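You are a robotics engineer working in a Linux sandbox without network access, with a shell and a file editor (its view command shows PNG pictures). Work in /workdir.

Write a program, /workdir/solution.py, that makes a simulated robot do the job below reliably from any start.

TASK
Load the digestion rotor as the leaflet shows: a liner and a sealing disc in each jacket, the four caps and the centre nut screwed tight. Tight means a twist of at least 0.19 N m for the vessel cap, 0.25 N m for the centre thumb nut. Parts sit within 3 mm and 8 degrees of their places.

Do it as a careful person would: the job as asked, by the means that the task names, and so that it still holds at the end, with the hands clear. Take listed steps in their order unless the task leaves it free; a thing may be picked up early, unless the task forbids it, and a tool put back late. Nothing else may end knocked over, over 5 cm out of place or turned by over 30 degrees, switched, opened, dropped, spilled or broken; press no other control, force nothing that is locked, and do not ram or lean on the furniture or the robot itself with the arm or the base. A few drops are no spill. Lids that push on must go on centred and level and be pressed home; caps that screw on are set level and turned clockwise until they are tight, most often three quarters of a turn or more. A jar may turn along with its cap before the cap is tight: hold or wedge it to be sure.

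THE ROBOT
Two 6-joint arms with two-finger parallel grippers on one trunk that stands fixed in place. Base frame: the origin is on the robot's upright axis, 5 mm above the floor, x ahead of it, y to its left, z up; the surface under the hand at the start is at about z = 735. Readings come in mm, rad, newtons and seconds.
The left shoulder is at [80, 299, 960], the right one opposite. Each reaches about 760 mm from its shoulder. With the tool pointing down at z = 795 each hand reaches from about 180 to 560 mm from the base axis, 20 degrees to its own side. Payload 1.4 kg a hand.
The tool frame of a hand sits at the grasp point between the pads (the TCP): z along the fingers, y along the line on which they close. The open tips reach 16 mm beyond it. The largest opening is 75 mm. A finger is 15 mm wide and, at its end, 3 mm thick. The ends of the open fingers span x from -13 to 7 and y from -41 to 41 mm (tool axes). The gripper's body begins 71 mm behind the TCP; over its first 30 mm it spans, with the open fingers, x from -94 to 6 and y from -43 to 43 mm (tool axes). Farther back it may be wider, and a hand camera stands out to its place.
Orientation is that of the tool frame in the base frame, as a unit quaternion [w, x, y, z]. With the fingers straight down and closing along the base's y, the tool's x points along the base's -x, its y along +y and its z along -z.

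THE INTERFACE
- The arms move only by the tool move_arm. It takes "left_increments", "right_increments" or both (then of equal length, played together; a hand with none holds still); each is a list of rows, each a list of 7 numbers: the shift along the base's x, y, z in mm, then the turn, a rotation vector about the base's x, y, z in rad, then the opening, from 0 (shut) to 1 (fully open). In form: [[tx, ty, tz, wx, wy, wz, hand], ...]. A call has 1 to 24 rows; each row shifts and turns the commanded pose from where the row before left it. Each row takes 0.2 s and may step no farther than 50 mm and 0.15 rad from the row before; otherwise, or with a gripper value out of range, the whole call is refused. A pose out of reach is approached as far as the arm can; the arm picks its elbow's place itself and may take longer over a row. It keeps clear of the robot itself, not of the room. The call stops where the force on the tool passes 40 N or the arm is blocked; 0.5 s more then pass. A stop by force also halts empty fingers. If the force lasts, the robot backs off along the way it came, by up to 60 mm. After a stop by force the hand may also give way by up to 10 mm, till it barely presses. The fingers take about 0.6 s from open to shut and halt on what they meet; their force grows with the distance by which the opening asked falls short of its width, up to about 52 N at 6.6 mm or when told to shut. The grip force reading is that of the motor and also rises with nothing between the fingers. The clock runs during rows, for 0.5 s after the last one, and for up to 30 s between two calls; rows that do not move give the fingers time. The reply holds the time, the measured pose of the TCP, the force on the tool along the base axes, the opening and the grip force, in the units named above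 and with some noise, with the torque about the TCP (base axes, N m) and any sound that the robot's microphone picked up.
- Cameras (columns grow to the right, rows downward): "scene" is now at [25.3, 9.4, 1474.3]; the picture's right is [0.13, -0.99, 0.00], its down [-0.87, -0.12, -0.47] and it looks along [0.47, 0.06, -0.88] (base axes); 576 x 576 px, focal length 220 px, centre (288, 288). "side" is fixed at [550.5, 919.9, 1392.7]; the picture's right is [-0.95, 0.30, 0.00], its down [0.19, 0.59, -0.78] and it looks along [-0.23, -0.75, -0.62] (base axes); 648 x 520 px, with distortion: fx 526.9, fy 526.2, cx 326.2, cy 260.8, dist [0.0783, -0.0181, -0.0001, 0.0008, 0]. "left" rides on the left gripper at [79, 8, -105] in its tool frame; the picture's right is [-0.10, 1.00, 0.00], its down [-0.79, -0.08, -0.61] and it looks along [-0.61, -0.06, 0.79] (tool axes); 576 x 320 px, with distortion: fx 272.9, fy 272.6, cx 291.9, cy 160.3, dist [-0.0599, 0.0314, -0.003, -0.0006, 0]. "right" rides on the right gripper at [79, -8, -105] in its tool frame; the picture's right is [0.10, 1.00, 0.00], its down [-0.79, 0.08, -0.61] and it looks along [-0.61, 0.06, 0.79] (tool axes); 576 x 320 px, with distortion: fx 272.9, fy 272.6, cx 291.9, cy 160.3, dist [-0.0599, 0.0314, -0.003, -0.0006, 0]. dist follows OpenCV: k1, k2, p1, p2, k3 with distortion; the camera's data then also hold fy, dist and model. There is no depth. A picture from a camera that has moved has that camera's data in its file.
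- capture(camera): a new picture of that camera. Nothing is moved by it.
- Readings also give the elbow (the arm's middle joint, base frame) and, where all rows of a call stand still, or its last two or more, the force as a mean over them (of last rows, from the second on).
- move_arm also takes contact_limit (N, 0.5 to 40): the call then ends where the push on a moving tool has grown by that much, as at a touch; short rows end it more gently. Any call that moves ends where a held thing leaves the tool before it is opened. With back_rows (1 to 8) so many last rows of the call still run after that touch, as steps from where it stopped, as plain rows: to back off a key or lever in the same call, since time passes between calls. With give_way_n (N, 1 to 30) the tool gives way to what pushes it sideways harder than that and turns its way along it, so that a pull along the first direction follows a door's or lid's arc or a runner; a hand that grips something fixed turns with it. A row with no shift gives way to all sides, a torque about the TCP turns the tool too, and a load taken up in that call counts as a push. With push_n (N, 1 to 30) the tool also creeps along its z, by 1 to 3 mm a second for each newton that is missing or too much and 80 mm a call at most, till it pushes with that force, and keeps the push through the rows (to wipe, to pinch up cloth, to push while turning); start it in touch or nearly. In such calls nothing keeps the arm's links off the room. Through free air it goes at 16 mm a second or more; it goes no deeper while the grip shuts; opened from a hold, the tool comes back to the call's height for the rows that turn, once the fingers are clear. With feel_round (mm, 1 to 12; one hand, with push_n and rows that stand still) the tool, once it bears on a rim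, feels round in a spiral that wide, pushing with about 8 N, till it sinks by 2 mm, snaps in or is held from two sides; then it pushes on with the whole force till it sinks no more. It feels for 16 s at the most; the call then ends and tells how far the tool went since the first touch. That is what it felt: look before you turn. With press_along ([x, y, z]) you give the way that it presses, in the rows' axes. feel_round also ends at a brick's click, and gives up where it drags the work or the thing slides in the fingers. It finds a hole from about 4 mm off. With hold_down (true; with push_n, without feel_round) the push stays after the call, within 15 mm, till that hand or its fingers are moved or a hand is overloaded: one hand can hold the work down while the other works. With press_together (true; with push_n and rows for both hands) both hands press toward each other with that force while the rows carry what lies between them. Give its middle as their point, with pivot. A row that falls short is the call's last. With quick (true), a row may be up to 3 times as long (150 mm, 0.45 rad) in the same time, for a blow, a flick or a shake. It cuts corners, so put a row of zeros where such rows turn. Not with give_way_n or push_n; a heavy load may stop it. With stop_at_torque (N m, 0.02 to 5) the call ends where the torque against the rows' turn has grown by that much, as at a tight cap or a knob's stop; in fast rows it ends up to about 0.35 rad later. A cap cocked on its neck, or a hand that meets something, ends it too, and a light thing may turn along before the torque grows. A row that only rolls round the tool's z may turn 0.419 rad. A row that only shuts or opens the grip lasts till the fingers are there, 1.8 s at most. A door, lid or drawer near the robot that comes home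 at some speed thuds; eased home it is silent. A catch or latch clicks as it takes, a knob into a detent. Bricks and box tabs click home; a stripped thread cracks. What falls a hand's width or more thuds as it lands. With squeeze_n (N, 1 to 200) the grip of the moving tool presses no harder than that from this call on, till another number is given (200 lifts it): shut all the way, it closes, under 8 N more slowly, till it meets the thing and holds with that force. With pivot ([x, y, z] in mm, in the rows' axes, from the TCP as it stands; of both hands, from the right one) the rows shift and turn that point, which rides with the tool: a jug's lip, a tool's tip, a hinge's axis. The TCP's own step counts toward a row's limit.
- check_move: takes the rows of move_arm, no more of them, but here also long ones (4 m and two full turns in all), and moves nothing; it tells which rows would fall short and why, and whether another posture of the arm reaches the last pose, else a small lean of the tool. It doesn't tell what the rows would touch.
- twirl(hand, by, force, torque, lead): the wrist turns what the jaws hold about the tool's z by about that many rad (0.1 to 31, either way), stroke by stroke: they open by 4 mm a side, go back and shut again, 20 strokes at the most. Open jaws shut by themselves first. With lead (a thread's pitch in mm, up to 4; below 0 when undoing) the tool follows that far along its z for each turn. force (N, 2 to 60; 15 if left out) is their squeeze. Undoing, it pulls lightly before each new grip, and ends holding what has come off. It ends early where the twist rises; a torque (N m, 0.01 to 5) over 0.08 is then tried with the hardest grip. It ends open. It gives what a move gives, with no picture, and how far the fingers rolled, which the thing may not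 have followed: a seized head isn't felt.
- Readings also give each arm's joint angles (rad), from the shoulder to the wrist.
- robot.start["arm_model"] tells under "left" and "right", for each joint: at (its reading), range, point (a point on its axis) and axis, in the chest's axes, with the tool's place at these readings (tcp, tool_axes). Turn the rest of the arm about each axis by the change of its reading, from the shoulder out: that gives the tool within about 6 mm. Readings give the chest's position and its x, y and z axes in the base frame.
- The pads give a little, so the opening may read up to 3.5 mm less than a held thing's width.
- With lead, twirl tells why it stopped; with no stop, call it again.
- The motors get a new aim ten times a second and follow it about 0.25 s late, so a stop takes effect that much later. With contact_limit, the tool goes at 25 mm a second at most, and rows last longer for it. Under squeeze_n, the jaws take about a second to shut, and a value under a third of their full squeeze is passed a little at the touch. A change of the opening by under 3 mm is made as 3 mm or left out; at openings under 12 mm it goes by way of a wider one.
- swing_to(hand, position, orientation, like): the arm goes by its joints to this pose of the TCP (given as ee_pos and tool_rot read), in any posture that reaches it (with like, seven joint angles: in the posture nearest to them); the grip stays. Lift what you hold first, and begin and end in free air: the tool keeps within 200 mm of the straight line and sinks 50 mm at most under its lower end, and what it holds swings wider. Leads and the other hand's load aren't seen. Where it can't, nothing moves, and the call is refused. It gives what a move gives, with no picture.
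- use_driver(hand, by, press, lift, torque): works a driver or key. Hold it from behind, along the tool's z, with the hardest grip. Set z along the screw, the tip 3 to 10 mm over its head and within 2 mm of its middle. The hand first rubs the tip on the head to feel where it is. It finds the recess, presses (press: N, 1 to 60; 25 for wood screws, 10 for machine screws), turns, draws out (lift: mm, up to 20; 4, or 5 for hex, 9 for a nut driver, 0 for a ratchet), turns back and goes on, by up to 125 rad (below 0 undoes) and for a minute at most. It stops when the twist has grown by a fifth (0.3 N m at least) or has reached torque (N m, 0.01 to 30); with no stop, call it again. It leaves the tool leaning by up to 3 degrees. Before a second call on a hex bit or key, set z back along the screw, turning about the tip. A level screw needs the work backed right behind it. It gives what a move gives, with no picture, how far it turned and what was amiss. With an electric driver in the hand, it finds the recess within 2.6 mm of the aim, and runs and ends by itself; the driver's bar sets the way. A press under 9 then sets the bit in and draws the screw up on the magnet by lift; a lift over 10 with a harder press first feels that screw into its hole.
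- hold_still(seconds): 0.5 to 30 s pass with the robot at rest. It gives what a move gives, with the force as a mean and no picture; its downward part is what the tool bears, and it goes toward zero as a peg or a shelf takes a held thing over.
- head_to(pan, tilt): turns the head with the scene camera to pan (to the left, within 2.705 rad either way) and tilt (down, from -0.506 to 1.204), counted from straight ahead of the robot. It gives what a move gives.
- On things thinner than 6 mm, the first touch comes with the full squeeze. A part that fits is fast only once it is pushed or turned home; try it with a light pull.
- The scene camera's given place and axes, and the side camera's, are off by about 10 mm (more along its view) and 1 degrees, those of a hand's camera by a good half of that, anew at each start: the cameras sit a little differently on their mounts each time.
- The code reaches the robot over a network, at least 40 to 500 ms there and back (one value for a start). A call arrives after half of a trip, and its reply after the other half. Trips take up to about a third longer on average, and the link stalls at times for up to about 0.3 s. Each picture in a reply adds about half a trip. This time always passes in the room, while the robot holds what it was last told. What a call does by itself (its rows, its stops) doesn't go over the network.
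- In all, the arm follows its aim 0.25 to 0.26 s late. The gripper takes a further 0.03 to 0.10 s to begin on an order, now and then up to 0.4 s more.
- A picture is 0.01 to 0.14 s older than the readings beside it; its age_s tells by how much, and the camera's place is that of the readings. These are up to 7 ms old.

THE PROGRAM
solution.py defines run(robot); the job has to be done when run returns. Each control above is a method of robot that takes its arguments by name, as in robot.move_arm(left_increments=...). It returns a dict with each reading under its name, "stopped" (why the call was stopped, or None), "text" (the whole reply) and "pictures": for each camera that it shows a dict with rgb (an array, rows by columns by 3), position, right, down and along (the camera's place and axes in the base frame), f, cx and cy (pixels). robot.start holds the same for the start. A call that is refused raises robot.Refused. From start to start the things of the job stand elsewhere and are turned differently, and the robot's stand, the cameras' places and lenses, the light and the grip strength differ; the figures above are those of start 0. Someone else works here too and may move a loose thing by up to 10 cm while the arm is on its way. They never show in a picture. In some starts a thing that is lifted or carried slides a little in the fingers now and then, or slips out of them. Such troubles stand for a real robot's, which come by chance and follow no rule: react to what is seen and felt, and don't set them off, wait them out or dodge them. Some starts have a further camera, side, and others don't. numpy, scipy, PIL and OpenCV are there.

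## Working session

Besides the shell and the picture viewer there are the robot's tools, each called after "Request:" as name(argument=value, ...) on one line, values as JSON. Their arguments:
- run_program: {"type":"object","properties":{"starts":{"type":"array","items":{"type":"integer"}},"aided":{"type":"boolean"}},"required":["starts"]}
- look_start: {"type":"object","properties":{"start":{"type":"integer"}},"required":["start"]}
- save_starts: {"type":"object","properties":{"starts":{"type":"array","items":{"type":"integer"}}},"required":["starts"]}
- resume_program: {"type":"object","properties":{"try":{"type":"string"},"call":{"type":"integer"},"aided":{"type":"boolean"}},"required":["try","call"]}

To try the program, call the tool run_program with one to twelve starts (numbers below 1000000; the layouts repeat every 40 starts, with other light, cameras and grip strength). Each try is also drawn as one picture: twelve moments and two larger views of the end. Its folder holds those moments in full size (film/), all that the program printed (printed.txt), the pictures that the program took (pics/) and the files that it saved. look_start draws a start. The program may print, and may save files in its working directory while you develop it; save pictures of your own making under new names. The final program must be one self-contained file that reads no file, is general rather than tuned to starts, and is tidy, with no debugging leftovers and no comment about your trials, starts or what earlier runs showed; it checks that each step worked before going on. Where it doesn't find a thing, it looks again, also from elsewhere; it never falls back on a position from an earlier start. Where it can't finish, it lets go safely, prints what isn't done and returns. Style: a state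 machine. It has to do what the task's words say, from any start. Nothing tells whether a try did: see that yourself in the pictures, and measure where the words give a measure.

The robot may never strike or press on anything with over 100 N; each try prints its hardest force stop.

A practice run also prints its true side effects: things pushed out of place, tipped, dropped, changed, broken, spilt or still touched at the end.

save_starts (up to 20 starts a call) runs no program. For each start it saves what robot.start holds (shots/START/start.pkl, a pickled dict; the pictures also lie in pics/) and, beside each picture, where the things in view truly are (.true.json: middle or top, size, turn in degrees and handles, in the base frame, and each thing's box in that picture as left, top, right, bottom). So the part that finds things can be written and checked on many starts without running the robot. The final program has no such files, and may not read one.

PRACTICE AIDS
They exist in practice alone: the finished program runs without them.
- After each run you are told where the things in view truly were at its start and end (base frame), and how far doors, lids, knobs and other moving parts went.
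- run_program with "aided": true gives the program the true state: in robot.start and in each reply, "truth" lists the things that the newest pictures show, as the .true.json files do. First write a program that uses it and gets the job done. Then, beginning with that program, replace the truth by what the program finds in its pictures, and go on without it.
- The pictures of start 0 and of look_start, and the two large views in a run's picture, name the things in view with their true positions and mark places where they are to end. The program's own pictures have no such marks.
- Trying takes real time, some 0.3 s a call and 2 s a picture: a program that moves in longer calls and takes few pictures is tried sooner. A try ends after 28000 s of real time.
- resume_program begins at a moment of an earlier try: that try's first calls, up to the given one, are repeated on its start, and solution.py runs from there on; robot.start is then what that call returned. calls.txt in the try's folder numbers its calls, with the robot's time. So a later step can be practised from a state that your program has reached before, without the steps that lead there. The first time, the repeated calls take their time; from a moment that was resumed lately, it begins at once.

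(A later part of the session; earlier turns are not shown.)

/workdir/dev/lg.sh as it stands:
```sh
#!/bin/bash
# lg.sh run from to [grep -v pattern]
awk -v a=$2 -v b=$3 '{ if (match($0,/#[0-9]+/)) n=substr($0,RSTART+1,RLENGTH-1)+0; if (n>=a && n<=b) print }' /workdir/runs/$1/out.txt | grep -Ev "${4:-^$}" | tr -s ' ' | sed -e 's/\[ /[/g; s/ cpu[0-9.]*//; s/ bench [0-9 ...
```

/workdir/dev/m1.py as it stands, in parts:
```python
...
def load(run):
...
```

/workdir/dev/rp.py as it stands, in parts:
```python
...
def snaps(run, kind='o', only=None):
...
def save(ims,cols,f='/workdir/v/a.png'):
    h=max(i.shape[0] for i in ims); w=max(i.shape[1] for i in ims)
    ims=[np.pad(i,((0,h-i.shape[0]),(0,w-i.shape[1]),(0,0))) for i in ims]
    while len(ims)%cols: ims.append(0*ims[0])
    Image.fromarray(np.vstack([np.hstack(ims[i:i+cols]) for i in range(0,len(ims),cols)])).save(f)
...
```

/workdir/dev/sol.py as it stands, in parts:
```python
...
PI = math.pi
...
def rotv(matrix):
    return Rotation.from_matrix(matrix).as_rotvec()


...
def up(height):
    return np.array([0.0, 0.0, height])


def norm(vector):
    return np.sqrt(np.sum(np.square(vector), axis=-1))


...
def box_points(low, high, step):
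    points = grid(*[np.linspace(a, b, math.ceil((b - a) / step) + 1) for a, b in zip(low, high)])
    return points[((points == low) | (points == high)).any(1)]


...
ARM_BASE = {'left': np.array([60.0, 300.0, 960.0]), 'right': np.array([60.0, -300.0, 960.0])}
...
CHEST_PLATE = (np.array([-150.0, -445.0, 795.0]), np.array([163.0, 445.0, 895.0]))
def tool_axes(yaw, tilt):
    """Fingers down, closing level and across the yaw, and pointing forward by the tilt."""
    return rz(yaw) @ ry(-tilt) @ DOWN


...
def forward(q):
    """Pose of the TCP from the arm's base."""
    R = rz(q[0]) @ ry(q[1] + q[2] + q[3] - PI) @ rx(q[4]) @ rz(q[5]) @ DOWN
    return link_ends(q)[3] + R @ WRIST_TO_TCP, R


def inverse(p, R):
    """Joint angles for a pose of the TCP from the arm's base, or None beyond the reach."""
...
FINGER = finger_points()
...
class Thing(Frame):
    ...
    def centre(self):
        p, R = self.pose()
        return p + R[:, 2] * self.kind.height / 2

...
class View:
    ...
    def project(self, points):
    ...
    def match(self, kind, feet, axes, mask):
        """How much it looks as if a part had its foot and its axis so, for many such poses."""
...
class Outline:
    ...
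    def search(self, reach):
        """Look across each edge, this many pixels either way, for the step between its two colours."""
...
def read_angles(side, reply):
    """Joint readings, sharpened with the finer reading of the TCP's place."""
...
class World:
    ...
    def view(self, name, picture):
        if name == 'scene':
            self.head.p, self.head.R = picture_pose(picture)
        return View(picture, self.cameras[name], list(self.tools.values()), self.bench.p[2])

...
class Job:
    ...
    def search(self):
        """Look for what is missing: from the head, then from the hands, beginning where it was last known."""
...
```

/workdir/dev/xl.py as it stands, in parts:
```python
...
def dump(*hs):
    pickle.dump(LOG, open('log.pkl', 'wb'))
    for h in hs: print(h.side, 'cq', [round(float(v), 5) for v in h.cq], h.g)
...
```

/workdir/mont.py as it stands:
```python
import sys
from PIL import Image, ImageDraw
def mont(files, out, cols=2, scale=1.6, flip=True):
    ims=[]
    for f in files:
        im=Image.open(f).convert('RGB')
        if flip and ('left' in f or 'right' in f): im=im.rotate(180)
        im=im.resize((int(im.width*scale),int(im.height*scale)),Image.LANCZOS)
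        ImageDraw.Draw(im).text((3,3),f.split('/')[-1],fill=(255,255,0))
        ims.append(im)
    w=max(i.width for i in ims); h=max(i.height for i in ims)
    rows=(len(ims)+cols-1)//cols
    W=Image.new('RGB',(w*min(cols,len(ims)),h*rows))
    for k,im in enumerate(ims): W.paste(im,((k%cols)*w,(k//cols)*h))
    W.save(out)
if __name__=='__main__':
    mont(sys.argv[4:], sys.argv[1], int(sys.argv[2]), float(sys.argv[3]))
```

```bash
cd /workdir && W=250 dev/lg.sh 022_start45 705 724 "truth|look|held" 
```

```text
 #705 move l n2 t1078 p [394. 67.7 875. ] e [0.8 0.7 2.1] [3 -7 2 -8 2 -34] F [1 -2 1] Tz 0.05 gap 47.9
 #706 move l n21 t1084 p [397. 72.8 873.5] e [-0.7 -0.8 2.7] [0 -7 2 1 -6 0] F [-6 1 1] Tz 0.08 gap 47.9 quick=True stop_at_torque=0.24
 #707 move l n2 t1085 p [397.3 72.3 874.9] e [-0.5 -1.3 4.1] [-1 -7 -3 10 -6 -11] F [-6 1 0] Tz 0.04 gap 57.8
 #708 move l n11 t1088 p [392.8 68.1 871.5] e [-0. 1.3 -0.2] [2 -3 6 -7 1 -21] F [-4 7 0] Tz -0.07 gap 57.8 quick=True
 #710 move l n2 t1090 p [392.9 67.3 872.8] e [0.1 0.4 1.1] [1 -5 4 -9 1 -35] F [0 0 1] Tz 0.03 gap 47.5
 #711 move l n24 t1098 p [392.5 70.5 869.7] e [-5.4 -2.9 0.3] [-427 -389 629 -938 1461 2612] F [-3 2 0] Tz 0.0 gap 47.5 quick=False stop_at_torque=0.24
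 | stopped in row 19 (left hand): the torque grew by the amount asked; the commanded pose is now the measured one
 #712 move l n2 t1099 p [392.3 70. 869.8] e [-0.2 -0.5 0.1] [-1 0 0 -1 0 0] F [-1 2 -1] Tz -0.01 gap 57.8
 #713 move l n3 t1100 p [392. 72. 867.3] e [-0.7 -0.4 0.5] [-4 0 -7 15 5 -1] F [4 -5 -1] Tz 0.16 gap 57.8 quick=True
 #715 move l n2 t1103 p [391.1 71.8 866.5] e [-1.5 -0.5 -0.4] [-7 1 -8 17 11 2] F [-1 0 1] Tz 0.01 gap 47.9
 #716 move l n24 t1105 p [392.5 74.3 866.2] e [-6.4 -0.3 -3.3] [-208 -525 864 -1305 734 1769] F [1 0 -1] Tz 0.02 gap 47.9 quick=False stop_at_torque=0.24
 | stopped in row 3 (left hand): the torque grew by the amount asked; the commanded pose is now the measured one
 #717 move l n2 t1106 p [392.6 74.4 866.2] e [0.1 0.1 0. ] [1 0 0 0 -2 0] F [-2 0 -1] Tz 0.09 gap 57.8
 #718 move l n4 t1108 p [393.6 74.1 896.5] e [1. -0.7 0.6] [0 4 -7 5 -1 -2] F [5 -4 -2] Tz 0.06 gap 57.8
turned 18.90 of 38.85 True
 SEATED cap True -0.6 -0.3 0.2 lean 0.7 sup 0.83
== #719 t1108 w1685 choose
== #720 t1108 w1687 approach shield 0 [496.7 -178.3 745.1] right cost 1.1 tilt 0.40 yaw 0.26 
 #721 move l n19 t1114 p [230.4 514.4 1058.2] e [0.8 0.7 -0.5] [1 2 0 -3 -4 -5] F [1 0 -2] Tz -0.07 gap 57.8
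 #722 move r n19 t1118 p [489.8 -189.4 811.4] e [1.1 -8.7 -0.4] [-9 -3 7 -4 -31 -8] F [0 0 2] Tz -0.04 gap 57.0
== #723 t1118 w1694 grasp shield 0 [495.4 -177.4 745.1] right cost 1.1 tilt 0.40 yaw 0.26 
 #724 move r n6 t1121 p [488.6 -185.6 769.7] e [1.9 -7.1 0.1] [-6 -3 5 -6 -32 -9] F [0 0 2] Tz 0.03 gap 57.0
```

View /workdir/v/a.png

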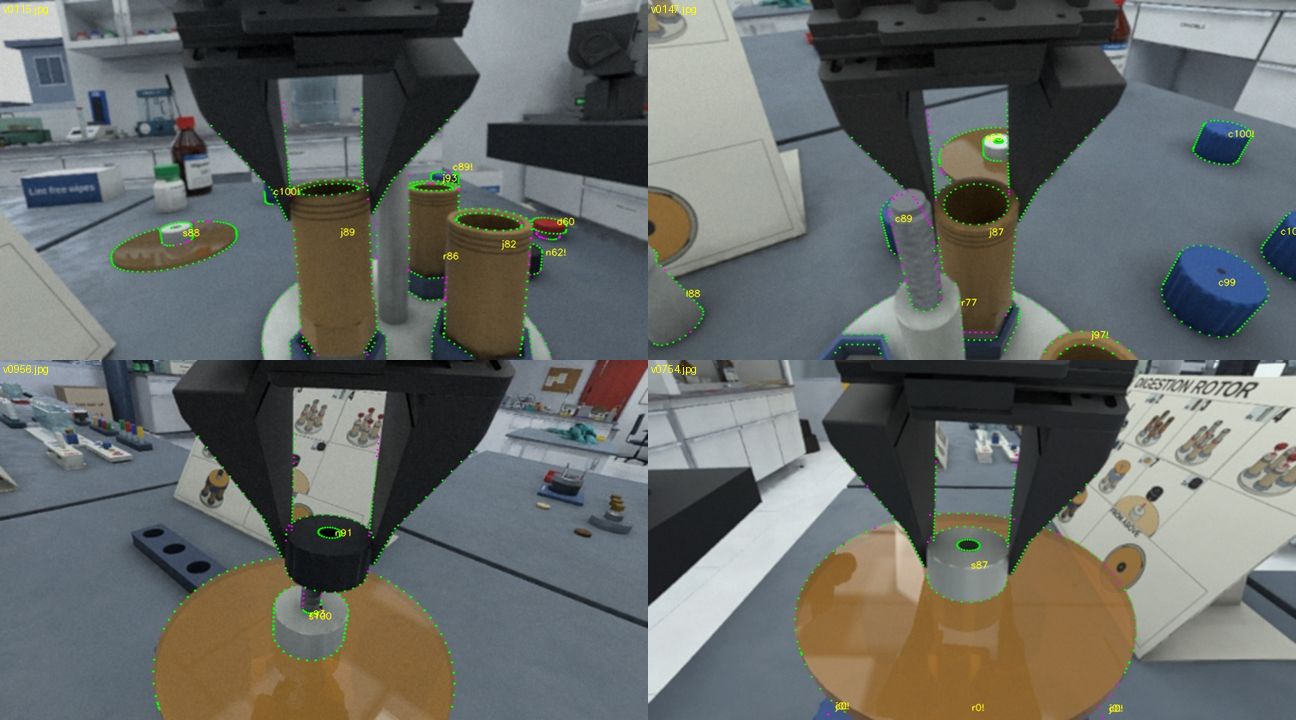

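```bash
cd /workdir && W=250 dev/lg.sh 022_start45 520 660 "truth|look|held" | grep -E "move r|stopped|SEATED" | grep -B7 -A7 -m1 "stopped" | sed 's/ p \[[^]]*\]//; s/the torque grew.*//' | cut -c1-150; dev/lg.sh 022_start45 615 660 | grep "move r" | sed 's/ p \[[^]]*\]//' | awk 'NR%3==1' | cut -c1-100
```

```text
 #547 move r n7 t807 e [-2.1 -1.2 -5.3] [5 14 -11 18 -19 -15] F [-5 -5 -2] Tz 0.02 gap 47.9
 #548 move r n3 t808 e [0.4 -1.5 2.5] [1 9 -31 35 -16 -15] F [1 0 4] Tz -0.01 gap 47.9
 #549 move r n2 t810 e [-0.9 -1.4 4.3] [5 12 -46 54 -26 -25] F [-4 -4 -1] Tz 0.08 gap 57.8
 #550 move r n5 t811 e [0.5 0.7 0.2] [1 7 -14 8 -5 -8] F [-1 -2 -3] Tz 0.04 gap 57.8
 SEATED cap True -0.4 0.0 1.0 lean 1.3 sup 0.93
 #552 move r n24 t818 e [83.3 15.7 -4.6] [247 146 -116 -62 -35 -47] F [6 -2 3] Tz -0.11 gap 57.8
 #553 move r n5 t820 e [2. -1.2 2. ] [13 9 -16 5 -24 -28] F [0 -2 0] Tz 0.06 gap 57.8
 | stopped in row 24 (left hand): 
 | stopped in row 3 (left hand): 
 SEATED cap True -0.1 -0.1 -1.4 lean 1.6 sup 0.83
 #622 move r n24 t946 e [13.8 -156.2 57.4] [-235 -193 80 206 -12 -6] F [1 1 2] Tz 0.0 gap 68.0
 #623 move r n6 t947 e [2.6 -5.2 -0.6] [-5 4 -7 6 -18 -13] F [-9 -5 1] Tz 0.09 gap 68.0
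 #625 move r n6 t949 e [2.2 -5. -0.9] [-5 4 -7 8 -16 -13] F [0 0 1] Tz 0.02 gap 68.0
 #627 move r n1 t950 e [2.1 -5.1 -2.6] [-5 4 3 -8 -16 -11] F [3 1 -2] Tz -0.04 gap 68.0
 #628 move r n1 t951 e [1.3 -5.1 -2.9] [-4 4 0 2 -16 -11] F [-1 -1 -3] Tz -0.03 gap 68.0
 #622 move r n24 t946 e [13.8 -156.2 57.4] [-235 -193 80 206 -12 -6] F [1 1 2] Tz 0.0 gap 68.0
 #627 move r n1 t950 e [2.1 -5.1 -2.6] [-5 4 3 -8 -16 -11] F [3 1 -2] Tz -0.04 gap 68.0
 #630 move r n1 t953 e [1.2 -2.4 0.3] [0 -3 9 -10 -19 -13] F [-10 -6 2] Tz 0.1 gap 68.0
 #633 move r n24 t962 e [-0.4 -4.9 -0.9] [1 -7 7 18 -21 -15] F [2 3 1] Tz 0.09 gap 47.9
 #637 move r n6 t967 e [0.5 -1.1 1.4] [1 -5 7 -5 -14 -10] F [1 0 -2] Tz 0.1 gap 68.0
```

```bash
cd /workdir && W=330 dev/lg.sh 022_start61 130 133 "truth|look|held" | sed 's/ p \[[^]]*\]//' ; W=130 dev/lg.sh 022_start42 161 168 "truth|look|held"; python - <<'E'
import pickle
f=open('/workdir/runs/022_start61/moves.pkl','rb')
import numpy as np
np.set_printoptions(precision=2,suppress=True)
import glob,re
for fo in sorted(glob.glob('/workdir/runs/022*')):
    ns=[]; last=None
    for l in open(fo+'/out.txt'):
        m=re.match(r'\s+#(\d+) move',l)
        if m: last=int(m[1])
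        if 'out of reach, app' in l: ns.append((last,l.split('(row')[1][4:30]))
    f=open(fo+'/moves.pkl','rb'); d=dict(ns[:3])
    while True:
        try: n,t,k,kw,r,aim,q=pickle.load(f)
        except EOFError: break
        if n in d: print(fo[-2:],n,k,d[n],aim,q)
E
```

```text
 #130 move l n10 t200 e [15.3 17. 25.1] [104 54 -133 86 -10 -4] F [4 2 2] Tz -0.04 gap 74.9
 | left hand out of reach, approached as far as the arm can: row 9 (row 9: the arm would meet the robot's body; short by 24.0 mm and 0.07 rad)
A move did not go through: a row fell short
== #130 t200 w223 recover jacket 2 [290.3 311.3 734.7] left cost 2.3 tilt 0.30 yaw -0.79 
 #131 move l n2 t201 e [2.2 -2.1 2.1] [-9 4 -11 4 -2 10] F [-2 1 -2] Tz -0.05 gap 74.9
 #132 move l n6 t203 e [7. -1.5 4. ] [-8 16 -25 -3 0 15] F [-1 1 -2] Tz -0.03 gap 74.9
== #132 t203 w225 choose
== #133 t203 w227 inspect jacket 2 [290.4 311.1 734.7] left cost 2.7 tilt 0.30 yaw 1.70 
 #161 move l n1 t264 p [699.9 323.4 827.2] e [-0.4 -1.3 -2.4] [-3 14 -26 27 5 3] F [-1 0 -1] Tz 0.0 gap 56.6
 #162 move l n2 t266 p [699.2 322. 830.7] e [-1.1 -2.7 1.1] [-5 15 -48 59 6 3] F [-7 0 -1] Tz -0.01 gap 36.2
 #163 move l n6 t268 p [700.2 321.1 870. ] e [1.2 -1. -0.9] [-2 34 -72 58 0 0] F [-4 -1 -4] Tz -0.04 gap 36.2
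== #163 t268 w277 set_down jacket 3 [708.8 321.5 784.5] left cost 6.3 tilt 0.80 yaw 0.00 [250. 0. 745.5]
 #164 move l n24 t269 p [700.4 321.7 912.4] e [458.3 317.3 53.6] [960 1192 -2149 974 249 249] F [-9 -1 -2] Tz 0.01 gap 36.2
 | left hand out of reach, approached as far as the arm can: row 2 (row 2: the arm is stretched; short by 11.0 mm and 0.0 rad)
A move did not go through: a row fell short
== #164 t269 w279 recover jacket 3 [706.1 322.5 827.5] left cost 6.3 tilt 0.80 yaw 0.00 [250. 0. 745.5]
== #164 t269 w279 set_down jacket 3 [706.1 322.5 827.5] left cost 6.3 tilt 0.80 yaw 0.00 [250. 0. 745.5]
 #165 move l n24 t274 p [242.8 5.7 869. ] e [0.9 1.2 10.3] [4 -30 -30 71 3 6] F [-2 1 3] Tz 0.01 gap 36.2
 #166 move l n1 t275 p [241.7 6.2 863.1] e [-0.2 1.8 4.5] [2 -16 -15 42 3 6] F [0 -1 2] Tz 0.01 gap 36.2
 #168 move l n7 t277 p [243.6 3.2 828.5] e [0.2 1.7 3.3] [2 -16 -13 44 4 1] F [-2 3 3] Tz -0.06 gap 36.2
42 164 left the arm is stretched; shor [-0.92  0.    2.52 -0.14 -0.28 -0.28] [ 0.04  1.2   0.37  0.83 -0.03 -0.03]
44 857 left the arm can't take that po [ 0.9 -0.1  1.6  1.3  0.   0. ] [-1.1   1.38  0.31  1.31 -0.83 -1.31]
45 220 left  the arm would meet the ro [-0.36 -0.14  2.43  0.87 -0.01 -0.05] [-0.37 -0.15  2.38  0.95 -0.01 -0.04]
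54 358 left the arm would meet the rob [-0.47 -0.67  2.32  1.41 -0.07 -0.88] [-0.43 -0.58  2.27  1.4  -0.05 -0.65]
54 617 left joint 6 at its end (1 is a [-0.08  0.51  1.7   1.22 -0.75 -2.02] [-0.09  0.53  1.66  1.26 -0.72 -2.05]
61 56 left  the arm would meet the ro [-0.01 -0.44  2.52  0.83  0.01  0.04] [-0.1  -0.35  2.43  0.81  0.03  0.05]
61 130 left the arm would meet the rob [-0.01 -0.44  2.52  0.83  0.01  0.03] [ 0.1  -0.39  2.39  0.91 -0.    0.02]
61 134 left the arm would meet the rob [-0.01 -0.44  2.52  0.82  0.01  0.03] [ 0.02 -0.41  2.39  0.92  0.01  0.04]
```

```bash
cd /workdir && dev/lg.sh 022_start44 849 856 "truth|held" | cut -c1-150;  dev/lg.sh 022_start54 340 376 "held|move" | cut -c1-170; dev/lg.sh 022_start54 500 636 | grep -E "truth|SEATED|REL" | awk '/truth/{printf "%s%s%s y%s t%s; ",$2,$3,$4,$(NF-3),$NF; next}{printf "%s; ",$0}' | sed 's/\.0//g'
```

```text
 #849 look left rotor [448.8 -4.3] -1.736 !r[449. -4.] !j[-39. 39.] !j[39. 39.]
 SEATED shield True -0.7 0.2 0.4 lean 0.1 sup 0.94
== #849 t1292 w1963 choose
 #850 look scene rotor [449.2 -3.9] -1.739 r87 j89
== #850 t1292 w1967 approach centre nut 17 [208. -249. 747.1] left cost 22.3 tilt 0.90 yaw -2.49 
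 #851 move l n24 t1302 p [239.1 -256.7 951.1] e [13.7 -19.8 145.7] [1 -158 -226 142 16 -36] F [0 -1 -1] Tz 0.11 gap 56.3
 #852 move l n6 t1304 p [225.6 -237.5 806.9] e [0.2 -0.7 1.5] [-4 77 -168 115 11 -39] F [2 -4 0] Tz 0.04 gap 56.3
 #853 look left rotor [449.2 -3.9] -1.739 n84
== #853 t1304 w1975 choose
 #854 look scene rotor [449.2 -4.5] -1.743 r56 s85 !j[-39. -39.]
== #854 t1304 w1980 search centre nut 17 [185.7 -250.1 747.1] left cost 22.3 tilt 0.90 yaw -2.49 
== #854 t1304 w1980 choose
 #855 look scene rotor [449.2 -4.6] -1.743 r56 s85 !j[-39. -39.]
== #855 t1304 w1986 search centre nut 17 [185.7 -250.1 747.1] left cost 22.3 tilt 0.90 yaw -2.49 
== #855 t1304 w1986 choose
 #856 look scene rotor [449.2 -4.7] -1.743 r56 s85 !j[-39. -39.]
== #856 t1304 w1992 finish centre nut 17 [185.7 -250.1 747.1] left cost 22.3 tilt 0.90 yaw -2.49 
 #342 look left rotor [441. 155.] 1.817 r88 s99 j87 j93 j88 c91
 truth [387.0, 186.0, 887.0] [-5.3 1.3 -1.3] yaw 154.0 -12.8 tilt 2
 REL cap 1.3 0.3 -0.7 0.4
 #345 look left rotor [440.8 154.3] 1.815 r88 s98 j89 j93 j88 c88
 truth [389.0, 185.0, 889.0] [-4.9 1.9 -0.7] yaw 154.0 -12.8 tilt 1
 REL cap 1.5 0.3 -0.1 0.4
== #345 t470 w566 insert cap 5 [394. 183.2 870.7] left cost 0.0 tilt 0.40 yaw -0.39 
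== #347 t473 w572 release cap 5 [394.9 181.7 846.6] left cost 0.0 tilt 0.40 yaw -0.39 
 | heard: thud
== #349 t476 w577 check cap 5 [394.3 181.3 848. ] left cost 0.0 tilt 0.40 yaw -0.39 
 #350 look left rotor [441.1 154.8] 1.821 r85 s99 j87 j91 j87 j89
 SEATED cap False 394.3 181.3 770.0 lean 0.5 sup 0.89
== #350 t476 w579 choose
 #351 look scene rotor [440.6 155.3] 1.823 r91 s97 j89 j95 j89 c100 c100 c100 n99
== #351 t476 w580 search cap 5 [393.6 183.1 94.1] left cost 0.0 tilt 0.40 yaw -0.39 
 #353 look scene rotor [440.3 155.2] 1.824 r91 s95 j90 j92 j97 j92 c100 c100 c100 n99
 found missing ['cap']
 #355 look left rotor [440.2 155. ] 1.826 r91 j87 j91
 found missing ['cap']
 #357 look left rotor [440.1 154.9] 1.825 r84 j75
 found cap[176. 210. 24.] s1.00 lean90 missing []
 | left hand out of reach, approached as far as the arm can: row 9 (row 9: the arm would meet the robot's body; short by 1.0 mm and 0.052 rad)
== #358 t490 w592 recover cap 5 [176.2 209.6 774.8] left cost 0.0 tilt 0.40 yaw -0.39 
== #360 t492 w594 choose
 #361 look scene rotor [440.1 155. ] 1.827 r91 s98 j90 j92 j97 j93 c100 c100 c100 n100
 truth [175.0, 229.0, 774.0] [-5.2 0.8 -0.8] yaw -12.0 28.5 tilt 90
== #361 t492 w597 approach cap 6 [485.2 -216.1 750.3] right cost 1.0 tilt 0.50 yaw 0.13 
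 #365 look right rotor [440.3 155.1] 1.828 s96 c99 c95 c96 n97
 truth [482.0, -213.0, 769.0] [-4.5 2.8 -0.4] yaw 172.0 -9.3 tilt 0
== #365 t506 w607 grasp cap 6 [486.6 -215.8 750.4] right cost 1.0 tilt 0.50 yaw 0.13 
 #367 look right rotor [440.4 155.2] 1.828 s81 c98 c99 c100 n90
 truth [482.0, -213.0, 769.0] [-4.3 2.8 -0.4] yaw 172.0 -7.2 tilt 0
== #371 t514 w615 recover cap 6 [486.1 -217.1 788.7] right cost 1.0 tilt 0.50 yaw 0.13 
== #373 t517 w617 choose
 #374 look scene rotor [440.4 155.2] 1.827 r91 s98 j90 j92 j97 j93 c100 n99
== #374 t517 w618 search cap 6 [486.1 -217.1 788.7] right cost 1.0 tilt 0.50 yaw 0.13 
 #376 look scene rotor [440.3 155.2] 1.828 r90 s98 j91 j92 j97 j93 c100 c100 n100
 found cap[481. -220. 0.] s0.99 lean0 missing []
[406,109,854] y-119 t0;  SEATED cap True 0.5 -0 0.2 lean 0.1 sup 0.99;  SEATED cap False 390.7 184.7 766.6 lean 0 sup 0.99; 
```

```bash
cd /workdir && dev/lg.sh 022_start54 345 349 "truth" | cut -c1-150; dev/lg.sh 022_start54 512 524 "truth" | cut -c1-150; cd runs/022_start54; python ../../mont.py ../../v/a.png 3 0.5 v0345.jpg v0350.jpg $(ls v05[12]*.jpg | head -4)
```

```text
 #345 look left rotor [440.8 154.3] 1.815 r88 s98 j89 j93 j88 c88
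 held [0.7 0. -1.4] lean 0.2 sup 0.89
 REL cap 1.5 0.3 -0.1 0.4
== #345 t470 w566 insert cap 5 [394. 183.2 870.7] left cost 0.0 tilt 0.40 yaw -0.39 
 #346 move l n7 t472 p [389. 180.8 897. ] e [1. -1.5 1.9] [-4 9 -21 20 3 5] F [0 0 2] Tz -0.05 gap 47.9
 #347 move l n3 t473 p [389.7 181.1 887.5] e [1.6 -1.2 5. ] [-2 3 -25 27 1 4] F [0 0 6] Tz -0.01 gap 47.9
== #347 t473 w572 release cap 5 [394.9 181.7 846.6] left cost 0.0 tilt 0.40 yaw -0.39 
 #348 move l n2 t474 p [389.2 180.6 889.2] e [1.2 -1.7 6.6] [-4 2 -32 38 3 5] F [-4 1 -2] Tz -0.02 gap 57.7
 | heard: thud
 #349 move l n4 t476 p [392.3 179.6 921.4] e [2.9 -1.2 1.9] [0 10 -19 9 0 1] F [-2 2 -5] Tz -0.06 gap 57.7
== #349 t476 w577 check cap 5 [394.3 181.3 848. ] left cost 0.0 tilt 0.40 yaw -0.39 
 #512 move r n1 t759 p [387.9 176.8 906.5] e [-0. -0.3 -0.9] [0 24 -48 41 -4 -14] F [4 8 1] Tz 0.01 gap 47.6
 #513 look right rotor [440.1 153.7] 1.824 r77 j90 j89 j75 c86
 held [-0.2 0.1 0.6] lean 0.6 sup 0.86
 #514 move r n1 t760 p [388.4 176.3 906.1] e [-0.4 -0.2 -2.4] [2 21 -34 29 -10 -12] F [0 1 -2] Tz 0.0 gap 47.6
 #515 move r n1 t761 p [388.4 176.3 906.2] e [-0.4 -0.3 -2.3] [2 20 -33 28 -10 -12] F [2 6 0] Tz -0.01 gap 47.6
 #516 move r n1 t762 p [388.5 176.2 906.2] e [-0.2 -0.4 -2.3] [2 21 -34 29 -10 -12] F [2 5 -1] Tz 0.01 gap 47.6
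 #517 look right rotor [439.9 153.3] 1.825 r82 j87 j90 j80 c86
 held [-0.1 0.1 0.5] lean 0.6 sup 0.87
 #518 move r n1 t763 p [389.1 175.4 910. ] e [0.4 -1.1 1.4] [0 17 -40 36 -8 -11] F [-4 -5 -4] Tz 0.02 gap 47.6
 #519 move r n1 t764 p [389.6 177. 909.5] e [0.8 0.4 0.9] [1 14 -30 21 -8 -11] F [1 4 -1] Tz -0.03 gap 47.6
 #520 look right rotor [440. 153.] 1.825 r81 j89 j86 j75 c85
 held [-0.1 0.1 0.6] lean 0.2 sup 0.86
== #520 t764 w994 insert cap 7 [393.4 181. 871. ] right cost 1.6 tilt 0.70 yaw 0.39 
 #521 move r n7 t767 p [388.5 175.8 893.6] e [0.1 -1. 1. ] [1 15 -36 35 -8 -10] F [2 4 -1] Tz -0.01 gap 47.6
 #522 move r n3 t768 p [390.8 177.2 883.8] e [2.8 0.2 3.7] [-2 11 -35 25 -9 -10] F [-2 -2 2] Tz -0.02 gap 47.6
== #522 t768 w999 release cap 7 [396.5 180.8 846.2] right cost 1.6 tilt 0.70 yaw 0.39 
 #523 move r n2 t769 p [391.9 177.5 887.5] e [3.9 0.5 7.4] [-4 16 -58 43 -9 -15] F [-5 -8 -2] Tz 0.06 gap 57.7
 #524 move r n5 t771 p [393.1 179.3 916.8] e [1.2 2.1 0.3] [0 20 -39 19 -2 -7] F [-6 -10 -2] Tz 0.02 gap 57.7
== #524 t771 w1003 check cap 7 [397.5 181.2 849. ] right cost 1.6 tilt 0.70 yaw 0.39 
```

View /workdir/v/a.png

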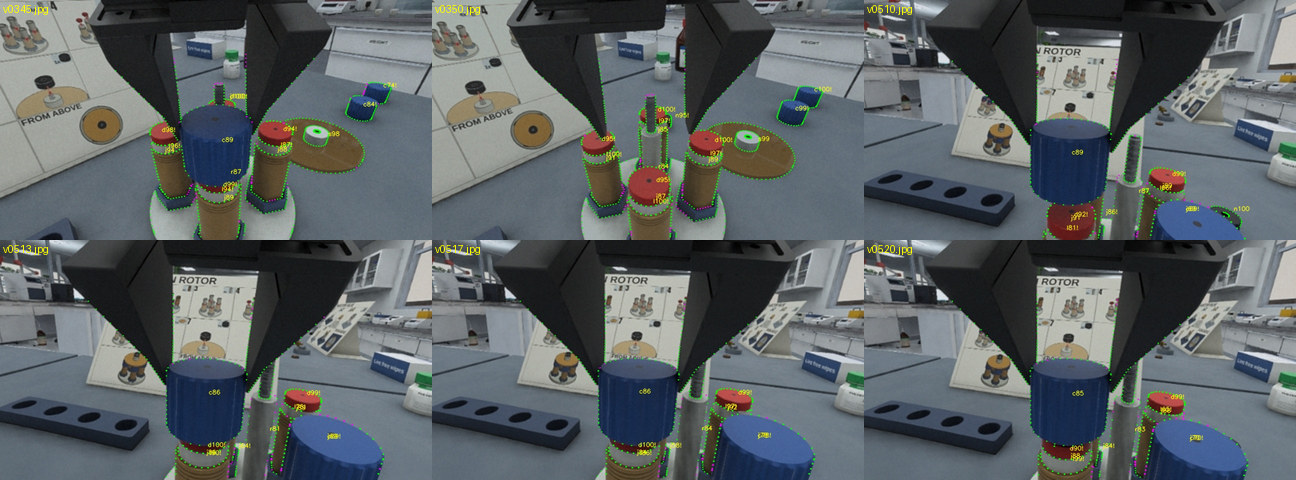

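```bash
cd /workdir && grep -n "heard" runs/022_start54/out.txt | head -8 | tr -s ' ' | tr '\n' ' '; grep -c heard runs/022*/out.txt | tr '\n' ' '; dev/lg.sh 022_start54 524 660 | grep -B2 heard | cut -c1-150; cd dev; cat > u9.py <<'E'
from rp import *
# u9.py run lo hi step size scale cols : raw crops round the plan's part
a=sys.argv; ims=[]; k=0; h=int(a[5])//2
for n,j,e in snaps(a[1],only=range(int(a[2]),int(a[3])+1)):
    k+=1
    if (k-1)%int(a[4]): continue
    W=j.world; v=W.view(e[0],e[1]); c=v.project(j.plan.part.centre()).astype(int).clip(0,[v.width,v.height])+300
    im=np.pad(v.raw,((300,300),(300,300),(0,0)))[c[1]-h:c[1]+h,c[0]-h:c[0]+h]
    im=cv2.resize(im if e[0]=='scene' else im[::-1,::-1],None,fx=float(a[6]),fy=float(a[6])); cv2.putText(im,str(n),(2,12),0,.45,(255,255,0)); ims.append(im)
save(ims,int(a[7]))
E
python u9.py 022_start54 525 634 3 180 1.1 7
```

```text
652: | heard: thud runs/022_start41/out.txt:0 runs/022_start42/out.txt:0 runs/022_start43/out.txt:0 runs/022_start44/out.txt:0 runs/022_start45/out.txt:0 runs/022_start49/out.txt:0 runs/022_start54/out.txt:1 runs/022_start61/out.txt:0 
```

View /workdir/v/a.png

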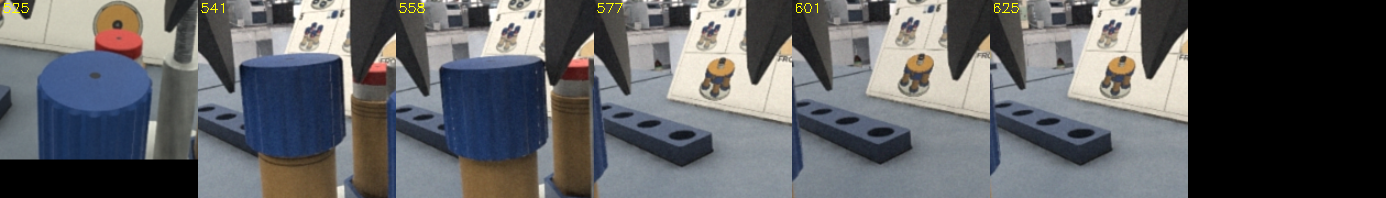

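```bash
cd /workdir && dev/lg.sh 022_start54 556 580 "truth" | sed 's/stop_at_torque=0.24/SAT/; s/quick=//' | cut -c1-130; cd dev;  python u9.py 022_start54 558 577 1 320 1 4
```

```text
 #556 move l n2 t832 p [387.7 187.5 874.6] e [1.3 -2.4 -0.7] [-27 10 -28 19 48 -26] F [-1 0 -1] Tz 0.05 gap 57.7
 #557 move l n11 t835 p [381.2 177.7 877.9] e [-1.7 0.3 -1. ] [6 -28 35 -50 -16 -68] F [-6 8 -1] Tz -0.04 gap 57.7 True
 #558 look left rotor [438.2 155.8] 1.823 r72 j85 j60 j50
 #559 move l n2 t837 p [382. 177.2 877.4] e [-1. -0.2 -1.4] [8 -39 49 -82 -18 -121] F [1 -2 0] Tz -0.01 gap 47.9
 #560 move l n15 t842 p [388.1 188.6 873.7] e [1.7 -0.4 0. ] [-12 5 -16 10 26 -15] F [-5 1 -1] Tz 0.06 gap 47.9 True SAT
 #561 move l n2 t844 p [387.4 186.8 873.2] e [1. -2.1 -0.5] [-26 4 -20 13 47 -28] F [-4 0 -2] Tz 0.06 gap 57.7
 #562 move l n11 t846 p [381.8 177.1 876.1] e [-1.1 0.3 -1.3] [8 -31 40 -60 -16 -70] F [-3 4 0] Tz -0.06 gap 57.7 True
 #563 look left rotor [438. 155.9] 1.822 r71 j82 j66 j66
 #564 move l n2 t849 p [382.6 176.5 876. ] e [-0.4 -0.3 -1.4] [9 -47 59 -98 -17 -128] F [2 -2 0] Tz 0.07 gap 47.9
 #565 move l n24 t855 p [386.3 190.7 873.9] e [0. 1.4 1.4] [-5 -321 434 -674 11 774] F [-4 -1 1] Tz 0.13 gap 47.9 True SAT
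 #566 move l n15 t859 p [388. 188.9 871.9] e [1.7 -0.3 -0.6] [-11 9 -20 12 24 -8] F [-4 0 0] Tz 0.26 gap 47.9 True SAT
 #567 move l n2 t860 p [386.9 186.8 871.5] e [0.7 -2.5 -1. ] [-25 9 -23 13 39 -8] F [-3 0 0] Tz 0.1 gap 57.7
 #568 move l n11 t863 p [381.6 176.9 874.5] e [-1.1 -0. -1.8] [6 -26 35 -54 -15 -65] F [-6 6 0] Tz -0.08 gap 57.7 True
 #569 look left rotor [438.1 156.4] 1.822 r68 j83 j70 j63
 #570 move l n2 t865 p [382.8 175.3 872.9] e [-0.1 -1.7 -3.3] [8 -36 51 -93 -21 -123] F [2 -3 -1] Tz 0.05 gap 47.9
 #571 move l n24 t871 p [385.7 190.3 875.8] e [-0.8 0.4 4.5] [-437 -519 727 -1169 1299 2640] F [10 -6 -6] Tz 1.14 gap 47.9 False S
 #572 move l n24 t877 p [391.9 185.7 876.5] e [5.3 -4.2 5.2] [-137 -547 771 -1288 412 1670] F [3 -6 -2] Tz 1.02 gap 47.9 False SAT
 #573 move l n24 t885 p [383.6 169.1 872.5] e [-2.9 -20.7 1.2] [-20 -128 202 -325 -118 394] F [-6 -9 -2] Tz 0.98 gap 47.9 False SA
 #574 move l n7 t889 p [380.5 165.7 871.5] e [-6.1 -24.1 0.3] [-39 26 -6 2 -83 40] F [-7 -7 -3] Tz 1.1 gap 47.9 False SAT
 #575 move l n2 t890 p [384.1 163.2 874.9] e [-2.5 -26.6 3.7] [-49 32 -36 21 -72 31] F [-1 0 0] Tz 0.09 gap 58.0
 #576 move l n11 t893 p [382.9 177.3 875.9] e [-0. -0. -0.2] [8 -24 26 -46 -15 -66] F [-5 7 -1] Tz -0.06 gap 58.0 True
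 #577 look left rotor [438.1 156.4] 1.822 !r[438. 156.] !j[-39. 39.] !j[39. 39.] !j[39. -39.]
 #578 move l n2 t895 p [383.2 175.9 872.9] e [0.4 -1.6 -3.3] [10 -29 40 -84 -23 -127] F [1 -2 -1] Tz 0.04 gap 0.0
 #579 move l n24 t900 p [379.7 180.6 877.2] e [-6.9 -9.2 5.2] [-451 -533 721 -1147 1242 2573] F [4 -4 -1] Tz 0.1 gap 0.0 False SAT
 #580 move l n24 t906 p [383.1 187.1 876.6] e [-3.4 -2.7 4.5] [-126 -563 769 -1229 368 1593] F [-4 0 -1] Tz 0.06 gap 0.0 False SAT
```

```bash
cd /workdir && python - <<'E'
import pickle,glob,re,numpy as np
for fo in sorted(glob.glob('/workdir/runs/02[02]*')):
    f=open(fo+'/moves.pkl','rb'); out=[]; prev=None
    while True:
        try: n,t,k,kw,r,aim,q=pickle.load(f)
        except EOFError: break
        if 'stop_at_torque' in kw:
            rows=np.array(kw[k+'_increments']); T=r[k+'_wrist_torque'][2]
            s=re.search(r'row (\d+)',r['stopped'] or '')
            if (s and int(s[1])<7) or T>.3: out.append('%d,%d>%s%s'%(rows[0,5]*1e3,rows[1,5]*1e3 if len(rows)>1 else 0,'r'+s[1] if s else 'NONE#%d'%n,'' if abs(T)<.3 else ' T%.2f'%T))
    print(fo[-12:],*out,sep=' | ')
E
```

```text
Traceback (most recent call last):
  File "<stdin>", line 3, in <module>
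FileNotFoundError: [Errno 2] No such file or directory: '/workdir/runs/020_start0/moves.pkl'
```

```bash
cd /workdir && cat > dev/y4.py <<'E'
import pickle,glob,re,sys,numpy as np
for fo in sorted(glob.glob('/workdir/runs/'+sys.argv[1])):
    f=open(fo+'/moves.pkl','rb'); out=[]; prev=None; Ts=[]
    while True:
        try: n,t,k,kw,r,aim,q=pickle.load(f)
        except EOFError: break
        if 'stop_at_torque' in kw:
            rows=np.array(kw[k+'_increments']); T=r[k+'_wrist_torque'][2]
            s=re.search(r'row (\d+)',r['stopped'] or '')
            if not s: Ts.append(T)
            if (s and int(s[1])<7) or T>.3: out.append('%d,%d>%s%s'%(rows[0,5]*1e3,rows[1,5]*1e3 if len(rows)>1 else 0,'r'+s[1] if s else 'NONE#%d'%n,'' if abs(T)<.3 else ' T%.2f'%T))
    if Ts: print(fo[-2:],*out,np.percentile(Ts,[5,50,95,99]).round(2),sep=' | ')
E
python dev/y4.py '022*'
```

```text
41 | -42,-39>r3 | -21,-39>r3 | -9,-46>r5 | -34,-39>r3 | [0.05 0.1  0.17 0.2 ]
42 | -40,-39>r4 | -39,-39>NONE#595 T0.33 | -34,-39>r3 | -38,-39>r3 | -40,-38>r3 | -42,-39>r3 | -53,-39>r3 | [0.04 0.13 0.21 0.3 ]
43 | -38,-38>NONE#389 T0.40 | -42,-33>r2 | -52,-39>r3 | -44,-39>r3 | -44,-39>r3 | -32,-36>r3 | -32,-38>r4 | -45,-39>r3 | [0.07 0.12 0.18 0.34]
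44 | -26,-40>r4 | -38,-38>NONE#502 T0.36 | -60,-41>r3 | -36,-39>r3 | -36,-35>r3 | -35,-39>r4 | -19,-39>r4 | [0.08 0.13 0.28 0.33]
45 | -36,-39>r3 | -28,-43>r3 | -42,-39>r3 | -39,-39>r6 | -51,-35>r3 | [0.05 0.1  0.16 0.19]
54 | -35,-38>r3 | -1,-43>NONE#571 T1.14 | -39,-39>NONE#572 T1.02 | -40,-40>NONE#573 T0.98 | -40,-47>NONE#574 T1.10 | [0.04 0.08 1.02 1.12]
```

```bash
cd /workdir && grep -E "^ *(34[5-9])\b" runs/022_start54/calls.txt | cut -c1-100; cat > solution.py <<'E'
import numpy as np, cv2
def run(robot):
    ims=[]
    def show():
        d=robot.capture(camera='left'); ims.append(np.asarray(d['pictures']['left']['rgb'])[::-1,::-1][120:,190:390])
        print([(t['name'][-3:],t['centre'],t['tilt']) for t in d['truth'] if abs(t['centre'][0]-390)<30 and abs(t['centre'][1]-185)<30])
    show()
    for g in (49,53,58):
        r=robot.move_arm(left_increments=[[0,0,0,0,0,0,g/75]]); print(r['left_finger_gap'],r['left_force'],'thud' in r['text']); show()
    cv2.imwrite('x.png',np.hstack(ims)[...,::-1])
E
```

```text
345 469.6 s capture
346 472.0 s move_arm
347 473.2 s move_arm
348 474.4 s move_arm
349 475.8 s move_arm
```

Request:
resume_program(try="022_start54", call=347, aided=true)

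```text
start 54: the program ran to its end; ended at 478 s after 7 calls; force stops 0; side effects: none; picture: runs/023_start54/film.png
truly, at the start (base frame, mm): pressure jacket middle [585.0, 198.0, 790.0], turned -91.0 degrees; sample liner middle [508.0, 561.0, 786.0], turned 107.0 degrees; sealing disc middle [322.0, 392.0, 759.0], turned -142.0 degrees; pressure jacket middle [264.0, 122.0, 790.0], turned 89.0 degrees; sample liner middle [285.0, 560.0, 786.0], turned -176.0 degrees; sealing disc middle [227.0, 200.0, 759.0], turned -156.0 degrees; pressure jacket middle [189.0, 465.0, 790.0], turned -177.0 degrees; sample liner middle [327.0, 489.0, 786.0], turned 74.0 degrees; sealing disc middle [222.0, 285.0, 759.0], turned -96.0 degrees; pressure jacket middle [380.0, 313.0, 790.0], turned 114.0 degrees; sample liner middle [520.0, 477.0, 786.0], turned 70.0 degrees; sealing disc middle [563.0, 263.0, 759.0], turned 26.0 degrees; rotor shield middle [465.0, -51.0, 762.0], turned -83.0 degrees; vessel cap middle [482.0, -213.0, 769.0], turned 172.0 degrees; vessel cap middle [708.0, -129.0, 769.0], turned 39.0 degrees; vessel cap middle [348.0, -130.0, 769.0], turned 116.0 degrees
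truly, at the end (base frame, mm): pressure jacket middle [462.0, 204.0, 806.0], turned -135.0 degrees; sample liner middle [387.0, 185.0, 820.0], turned 40.0 degrees; sealing disc middle [387.0, 185.0, 856.0], turned 162.0 degrees; pressure jacket middle [482.0, 129.0, 806.0], turned 104.0 degrees; sample liner middle [407.0, 110.0, 820.0], turned 44.0 degrees; sealing disc middle [461.0, 205.0, 856.0], turned -43.0 degrees; pressure jacket middle [407.0, 110.0, 806.0], turned 105.0 degrees; sample liner middle [462.0, 205.0, 820.0], turned 60.0 degrees; sealing disc middle [407.0, 110.0, 856.0], turned -89.0 degrees; pressure jacket middle [387.0, 185.0, 806.0], turned 105.0 degrees; sample liner middle [482.0, 129.0, 820.0], turned 32.0 degrees; sealing disc middle [481.0, 129.0, 856.0], turned -12.0 degrees; rotor shield middle [465.0, -51.0, 762.0], turned -83.0 degrees; vessel cap middle [482.0, -213.0, 769.0], turned 172.0 degrees; vessel cap middle [708.0, -129.0, 769.0], turned 39.0 degrees; vessel cap middle [387.0, 185.0, 863.0], turned 146.0 degrees
[('ner', [388.0, 185.0, 820.0], 0), ('isc', [388.0, 185.0, 856.0], 0), ('ket', [388.0, 185.0, 806.0], 0), ('cap', [390.0, 183.0, 865.0], 2)]
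49.0 [0.2, -0.5, 0.9] False
[('ner', [387.0, 185.0, 820.0], 0), ('isc', [387.0, 184.0, 856.0], 0), ('ket', [387.0, 185.0, 806.0], 0), ('cap', [387.0, 185.0, 863.0], 0)]
52.9 [0.0, 1.0, -0.5] False
[('ner', [387.0, 185.0, 820.0], 0), ('isc', [387.0, 185.0, 856.0], 0), ('ket', [387.0, 185.0, 806.0], 0), ('cap', [387.0, 185.0, 863.0], 0)]
58.0 [0.7, 0.1, 0.7] False
[('ner', [387.0, 185.0, 820.0], 0), ('isc', [387.0, 185.0, 856.0], 0), ('ket', [387.0, 185.0, 806.0], 0), ('cap', [387.0, 185.0, 863.0], 0)]
```

```bash
cd /workdir && cat dev/sol.py > solution.py && cat >> solution.py <<'E'
import re,pickle
def run(robot):
    q0=read_angles('left',robot.start); g=np.random.default_rng(int(abs(q0[1])*1e6)); out=[]
    while len(out)<700:
        R=tool_axes(g.uniform(-PI,PI),g.uniform(-.2,1.1))
        p=np.array([g.uniform(130,200),g.uniform(-330,560),g.choice([g.uniform(755,820),g.uniform(755,1050)])])-ARM_BASE['left']
        d=np.array([1.,0,0]) if g.random()<.75 else up(1)
        qs=[inverse(p+d*s,R) for s in np.arange(17,-1,-1)*8]
        if min(map(joint_margin,qs))<.03: continue
        qs=list(np.linspace(q0,qs[0],7)[1:])+qs; rows=[]; p0,R0=forward(q0)
        for q in qs:
            p1,R1=forward(q); rows.append([float(v) for v in (*(p1-p0),*rotv(R1@R0.T),.7)]); p0,R0=p1,R1
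        t=robot.check_move(left_increments=rows)['text']; out.append((qs,t))
    pickle.dump(out,open('chk.pkl','wb'))
E
```

```text
(no output)
```

Request:
run_program(starts=[1], aided=true)

```text
start 1: the program ran to its end; ended at 63 s after 700 calls; force stops 0; side effects: none; picture: runs/024_start1/film.png
truly, at the start (base frame, mm): pressure jacket middle [275.0, 287.0, 779.0], turned -121.0 degrees; sample liner middle [421.0, 180.0, 775.0], turned 42.0 degrees; sealing disc middle [308.0, 71.0, 748.0], turned -61.0 degrees; pressure jacket middle [318.0, 359.0, 779.0], turned -164.0 degrees; sample liner middle [390.0, 69.0, 775.0], turned 135.0 degrees; sealing disc middle [601.0, -15.0, 748.0], turned -131.0 degrees; pressure jacket middle [343.0, 191.0, 779.0], turned -50.0 degrees; sample liner middle [528.0, 417.0, 775.0], turned -86.0 degrees; sealing disc middle [293.0, -212.0, 748.0], turned 98.0 degrees; pressure jacket middle [642.0, 273.0, 779.0], turned -99.0 degrees; sample liner middle [327.0, 12.0, 775.0], turned -3.0 degrees; sealing disc middle [227.0, -207.0, 748.0], turned 107.0 degrees; rotor shield middle [681.0, -283.0, 751.0], turned -50.0 degrees; vessel cap middle [362.0, -268.0, 758.0], turned -27.0 degrees; vessel cap middle [559.0, -471.0, 758.0], turned 76.0 degrees; vessel cap middle [244.0, -432.0, 758.0], turned -93.0 degrees
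truly, at the end (base frame, mm): pressure jacket middle [275.0, 287.0, 779.0], turned -121.0 degrees; sample liner middle [421.0, 180.0, 775.0], turned 42.0 degrees; sealing disc middle [308.0, 71.0, 748.0], turned -61.0 degrees; pressure jacket middle [318.0, 359.0, 779.0], turned -164.0 degrees; sample liner middle [390.0, 69.0, 775.0], turned 135.0 degrees; sealing disc middle [601.0, -15.0, 748.0], turned -131.0 degrees; pressure jacket middle [343.0, 191.0, 779.0], turned -50.0 degrees; sample liner middle [528.0, 417.0, 775.0], turned -86.0 degrees; sealing disc middle [293.0, -212.0, 748.0], turned 98.0 degrees; pressure jacket middle [642.0, 273.0, 779.0], turned -99.0 degrees; sample liner middle [327.0, 12.0, 775.0], turned -3.0 degrees; sealing disc middle [227.0, -207.0, 748.0], turned 107.0 degrees; rotor shield middle [681.0, -283.0, 751.0], turned -50.0 degrees; vessel cap middle [362.0, -268.0, 758.0], turned -27.0 degrees; vessel cap middle [559.0, -471.0, 758.0], turned 76.0 degrees; vessel cap middle [244.0, -432.0, 758.0], turned -93.0 degrees
```

```bash
cd /workdir/dev && python - <<'E'
import pickle,re,collections
D=pickle.load(open('../runs/024_start1/chk.pkl','rb'))
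c=collections.Counter(re.sub(r'[-\d.]+','N',t)[:75] for q,t in D)
for k,v in c.most_common(5): print(v,k)
print(next(t for q,t in D if 'body' in t)[:400])
E
```

```text
182 every row is in reach
118 left hand would fall short: row N, N, N, N, N, N, N, N, N, N, N, N, N, N, N
39 left hand would fall short: row N, N, N, N, N, N, N (row N: the arm would m
39 left hand would fall short: row N, N, N, N, N, N, N, N, N, N (row N: the ar
38 left hand would fall short: row N, N, N, N, N, N (row N: the arm would meet
left hand would fall short: row 18, 19, 20, 21, 22, 23, 24 (row 18: the arm would meet the robot's body; short by 7.0 mm and 0.0 rad; no clear posture reaches the last pose from here)
```

```bash
cd /workdir/dev && cat > y5.py <<'E'
from sol import *
import pickle,re,collections
np.set_printoptions(precision=0,suppress=True,linewidth=200)
D=pickle.load(open('../runs/024_start1/chk.pkl','rb'))
OK=[];BAD=[];c=collections.Counter()
for qs,t in D:
    m=re.search(r'\(row (\d+): ([^;]*)',t)
    n=int(m[1])-1 if m else 24
    if m: c[m[2][:40]]+=1
    OK+=list(qs[6:n])
    if m and n>6: BAD.append((qs[n],qs[n-1],m[2]))
GR=dict(fing=np.vstack([FINGER+[0,26,0],(FINGER+[0,26,0])*[1,-1,1]]),palm=box_points((-94,-43,-85),(6,43,-66),9),body=box_points((-88,-30,-200),(-14,30,-85),15),cam=box_points((72,-22,-132),(103,22,-100),12),wide=box_points((-80,-95,-200),(-8,95,-136),24))
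def sd(P,lo,hi):
    d=np.maximum(np.array(lo)-P,P-np.array(hi)); return np.where(d.max(1)>0,norm(np.maximum(d,0)),d.max(1))
def feats(q):
    p,R=forward(q); p=p+ARM_BASE['left']; r=[]
    for k,G in GR.items(): r.append(sd(G@R.T+p,*CHEST_PLATE).min())
    return np.array(r),p,R
if __name__=='__main__':
    print(c,len(OK),len(BAD))
    F=np.array([feats(q)[0] for q in OK]); print('ok pct',list(GR),np.percentile(F,[0,.3,1,3],axis=0))
    B=np.array([feats(q)[0] for q,_,w in BAD]); a=B.argmin(1)
    for i,k in enumerate(GR):
        if (a==i).any(): print(k,(a==i).sum(),np.percentile(B[a==i,i],[0,10,25,50,75,90,100]))
    for (q,_,w),b in list(zip(BAD,B))[::3]:
        if b.min()>22:
            _,p,R=feats(q); print(b,p,'cam',p+R@[88,0,-116],np.round(q*100),w[-12:])
E
python y5.py | sed 's/\. / /g; s/\.\]/]/g' | tr -s ' ' | head -40
```

```text
Counter({"the arm would meet the robot's body": 454, 'the arm would meet the other arm': 64}) 7344 429
ok pct ['fing', 'palm', 'body', 'cam', 'wide'] [[-38 -16 -15 -50 -41]
 [-32 -4 -5 -45 -30]
 [-26 3 12 -35 -13]
 [-15 12 26 -26 1]]
fing 257 [-46 -37 -22 -8 1 7 68]
palm 5 [-13 -12 -10 -8 -8 -6 -6]
body 1 [-23 -23 -23 -23 -23 -23 -23]
cam 127 [-49 -41 -31 -20 -10 -3 79]
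wide 39 [-48 -35 -28 -11 -5 2 83]
[ 48 55 83 29 110] [245 280 879] cam [122 241 945] [-19 -53 263 64 21 46] robot's body
[ 68 79 102 183 90] [ 289 -206 793] cam [377 -93 815] [-100 110 97 76 -72 -111] he other arm
[ 36 116 139 125 187] [158 299 948] cam [ 75 376 1040] [ -3 -76 241 131 -16 -70] robot's body
[ 60 96 122 27 142] [207 417 964] cam [148 286 943] [ 4 -99 266 79 90 77] robot's body
[ 58 118 144 117 187] [209 321 951] cam [ 88 314 1032] [ 15 -64 237 108 -3 -8] robot's body
[ 32 93 121 52 154] [ 179 -264 944] cam [ 127 -131 969] [-139 73 111 57 13 14] he other arm
[ 62 109 137 49 161] [131 45 971] cam [-14 41 966] [-172 5 196 138 94 188] robot's body
```

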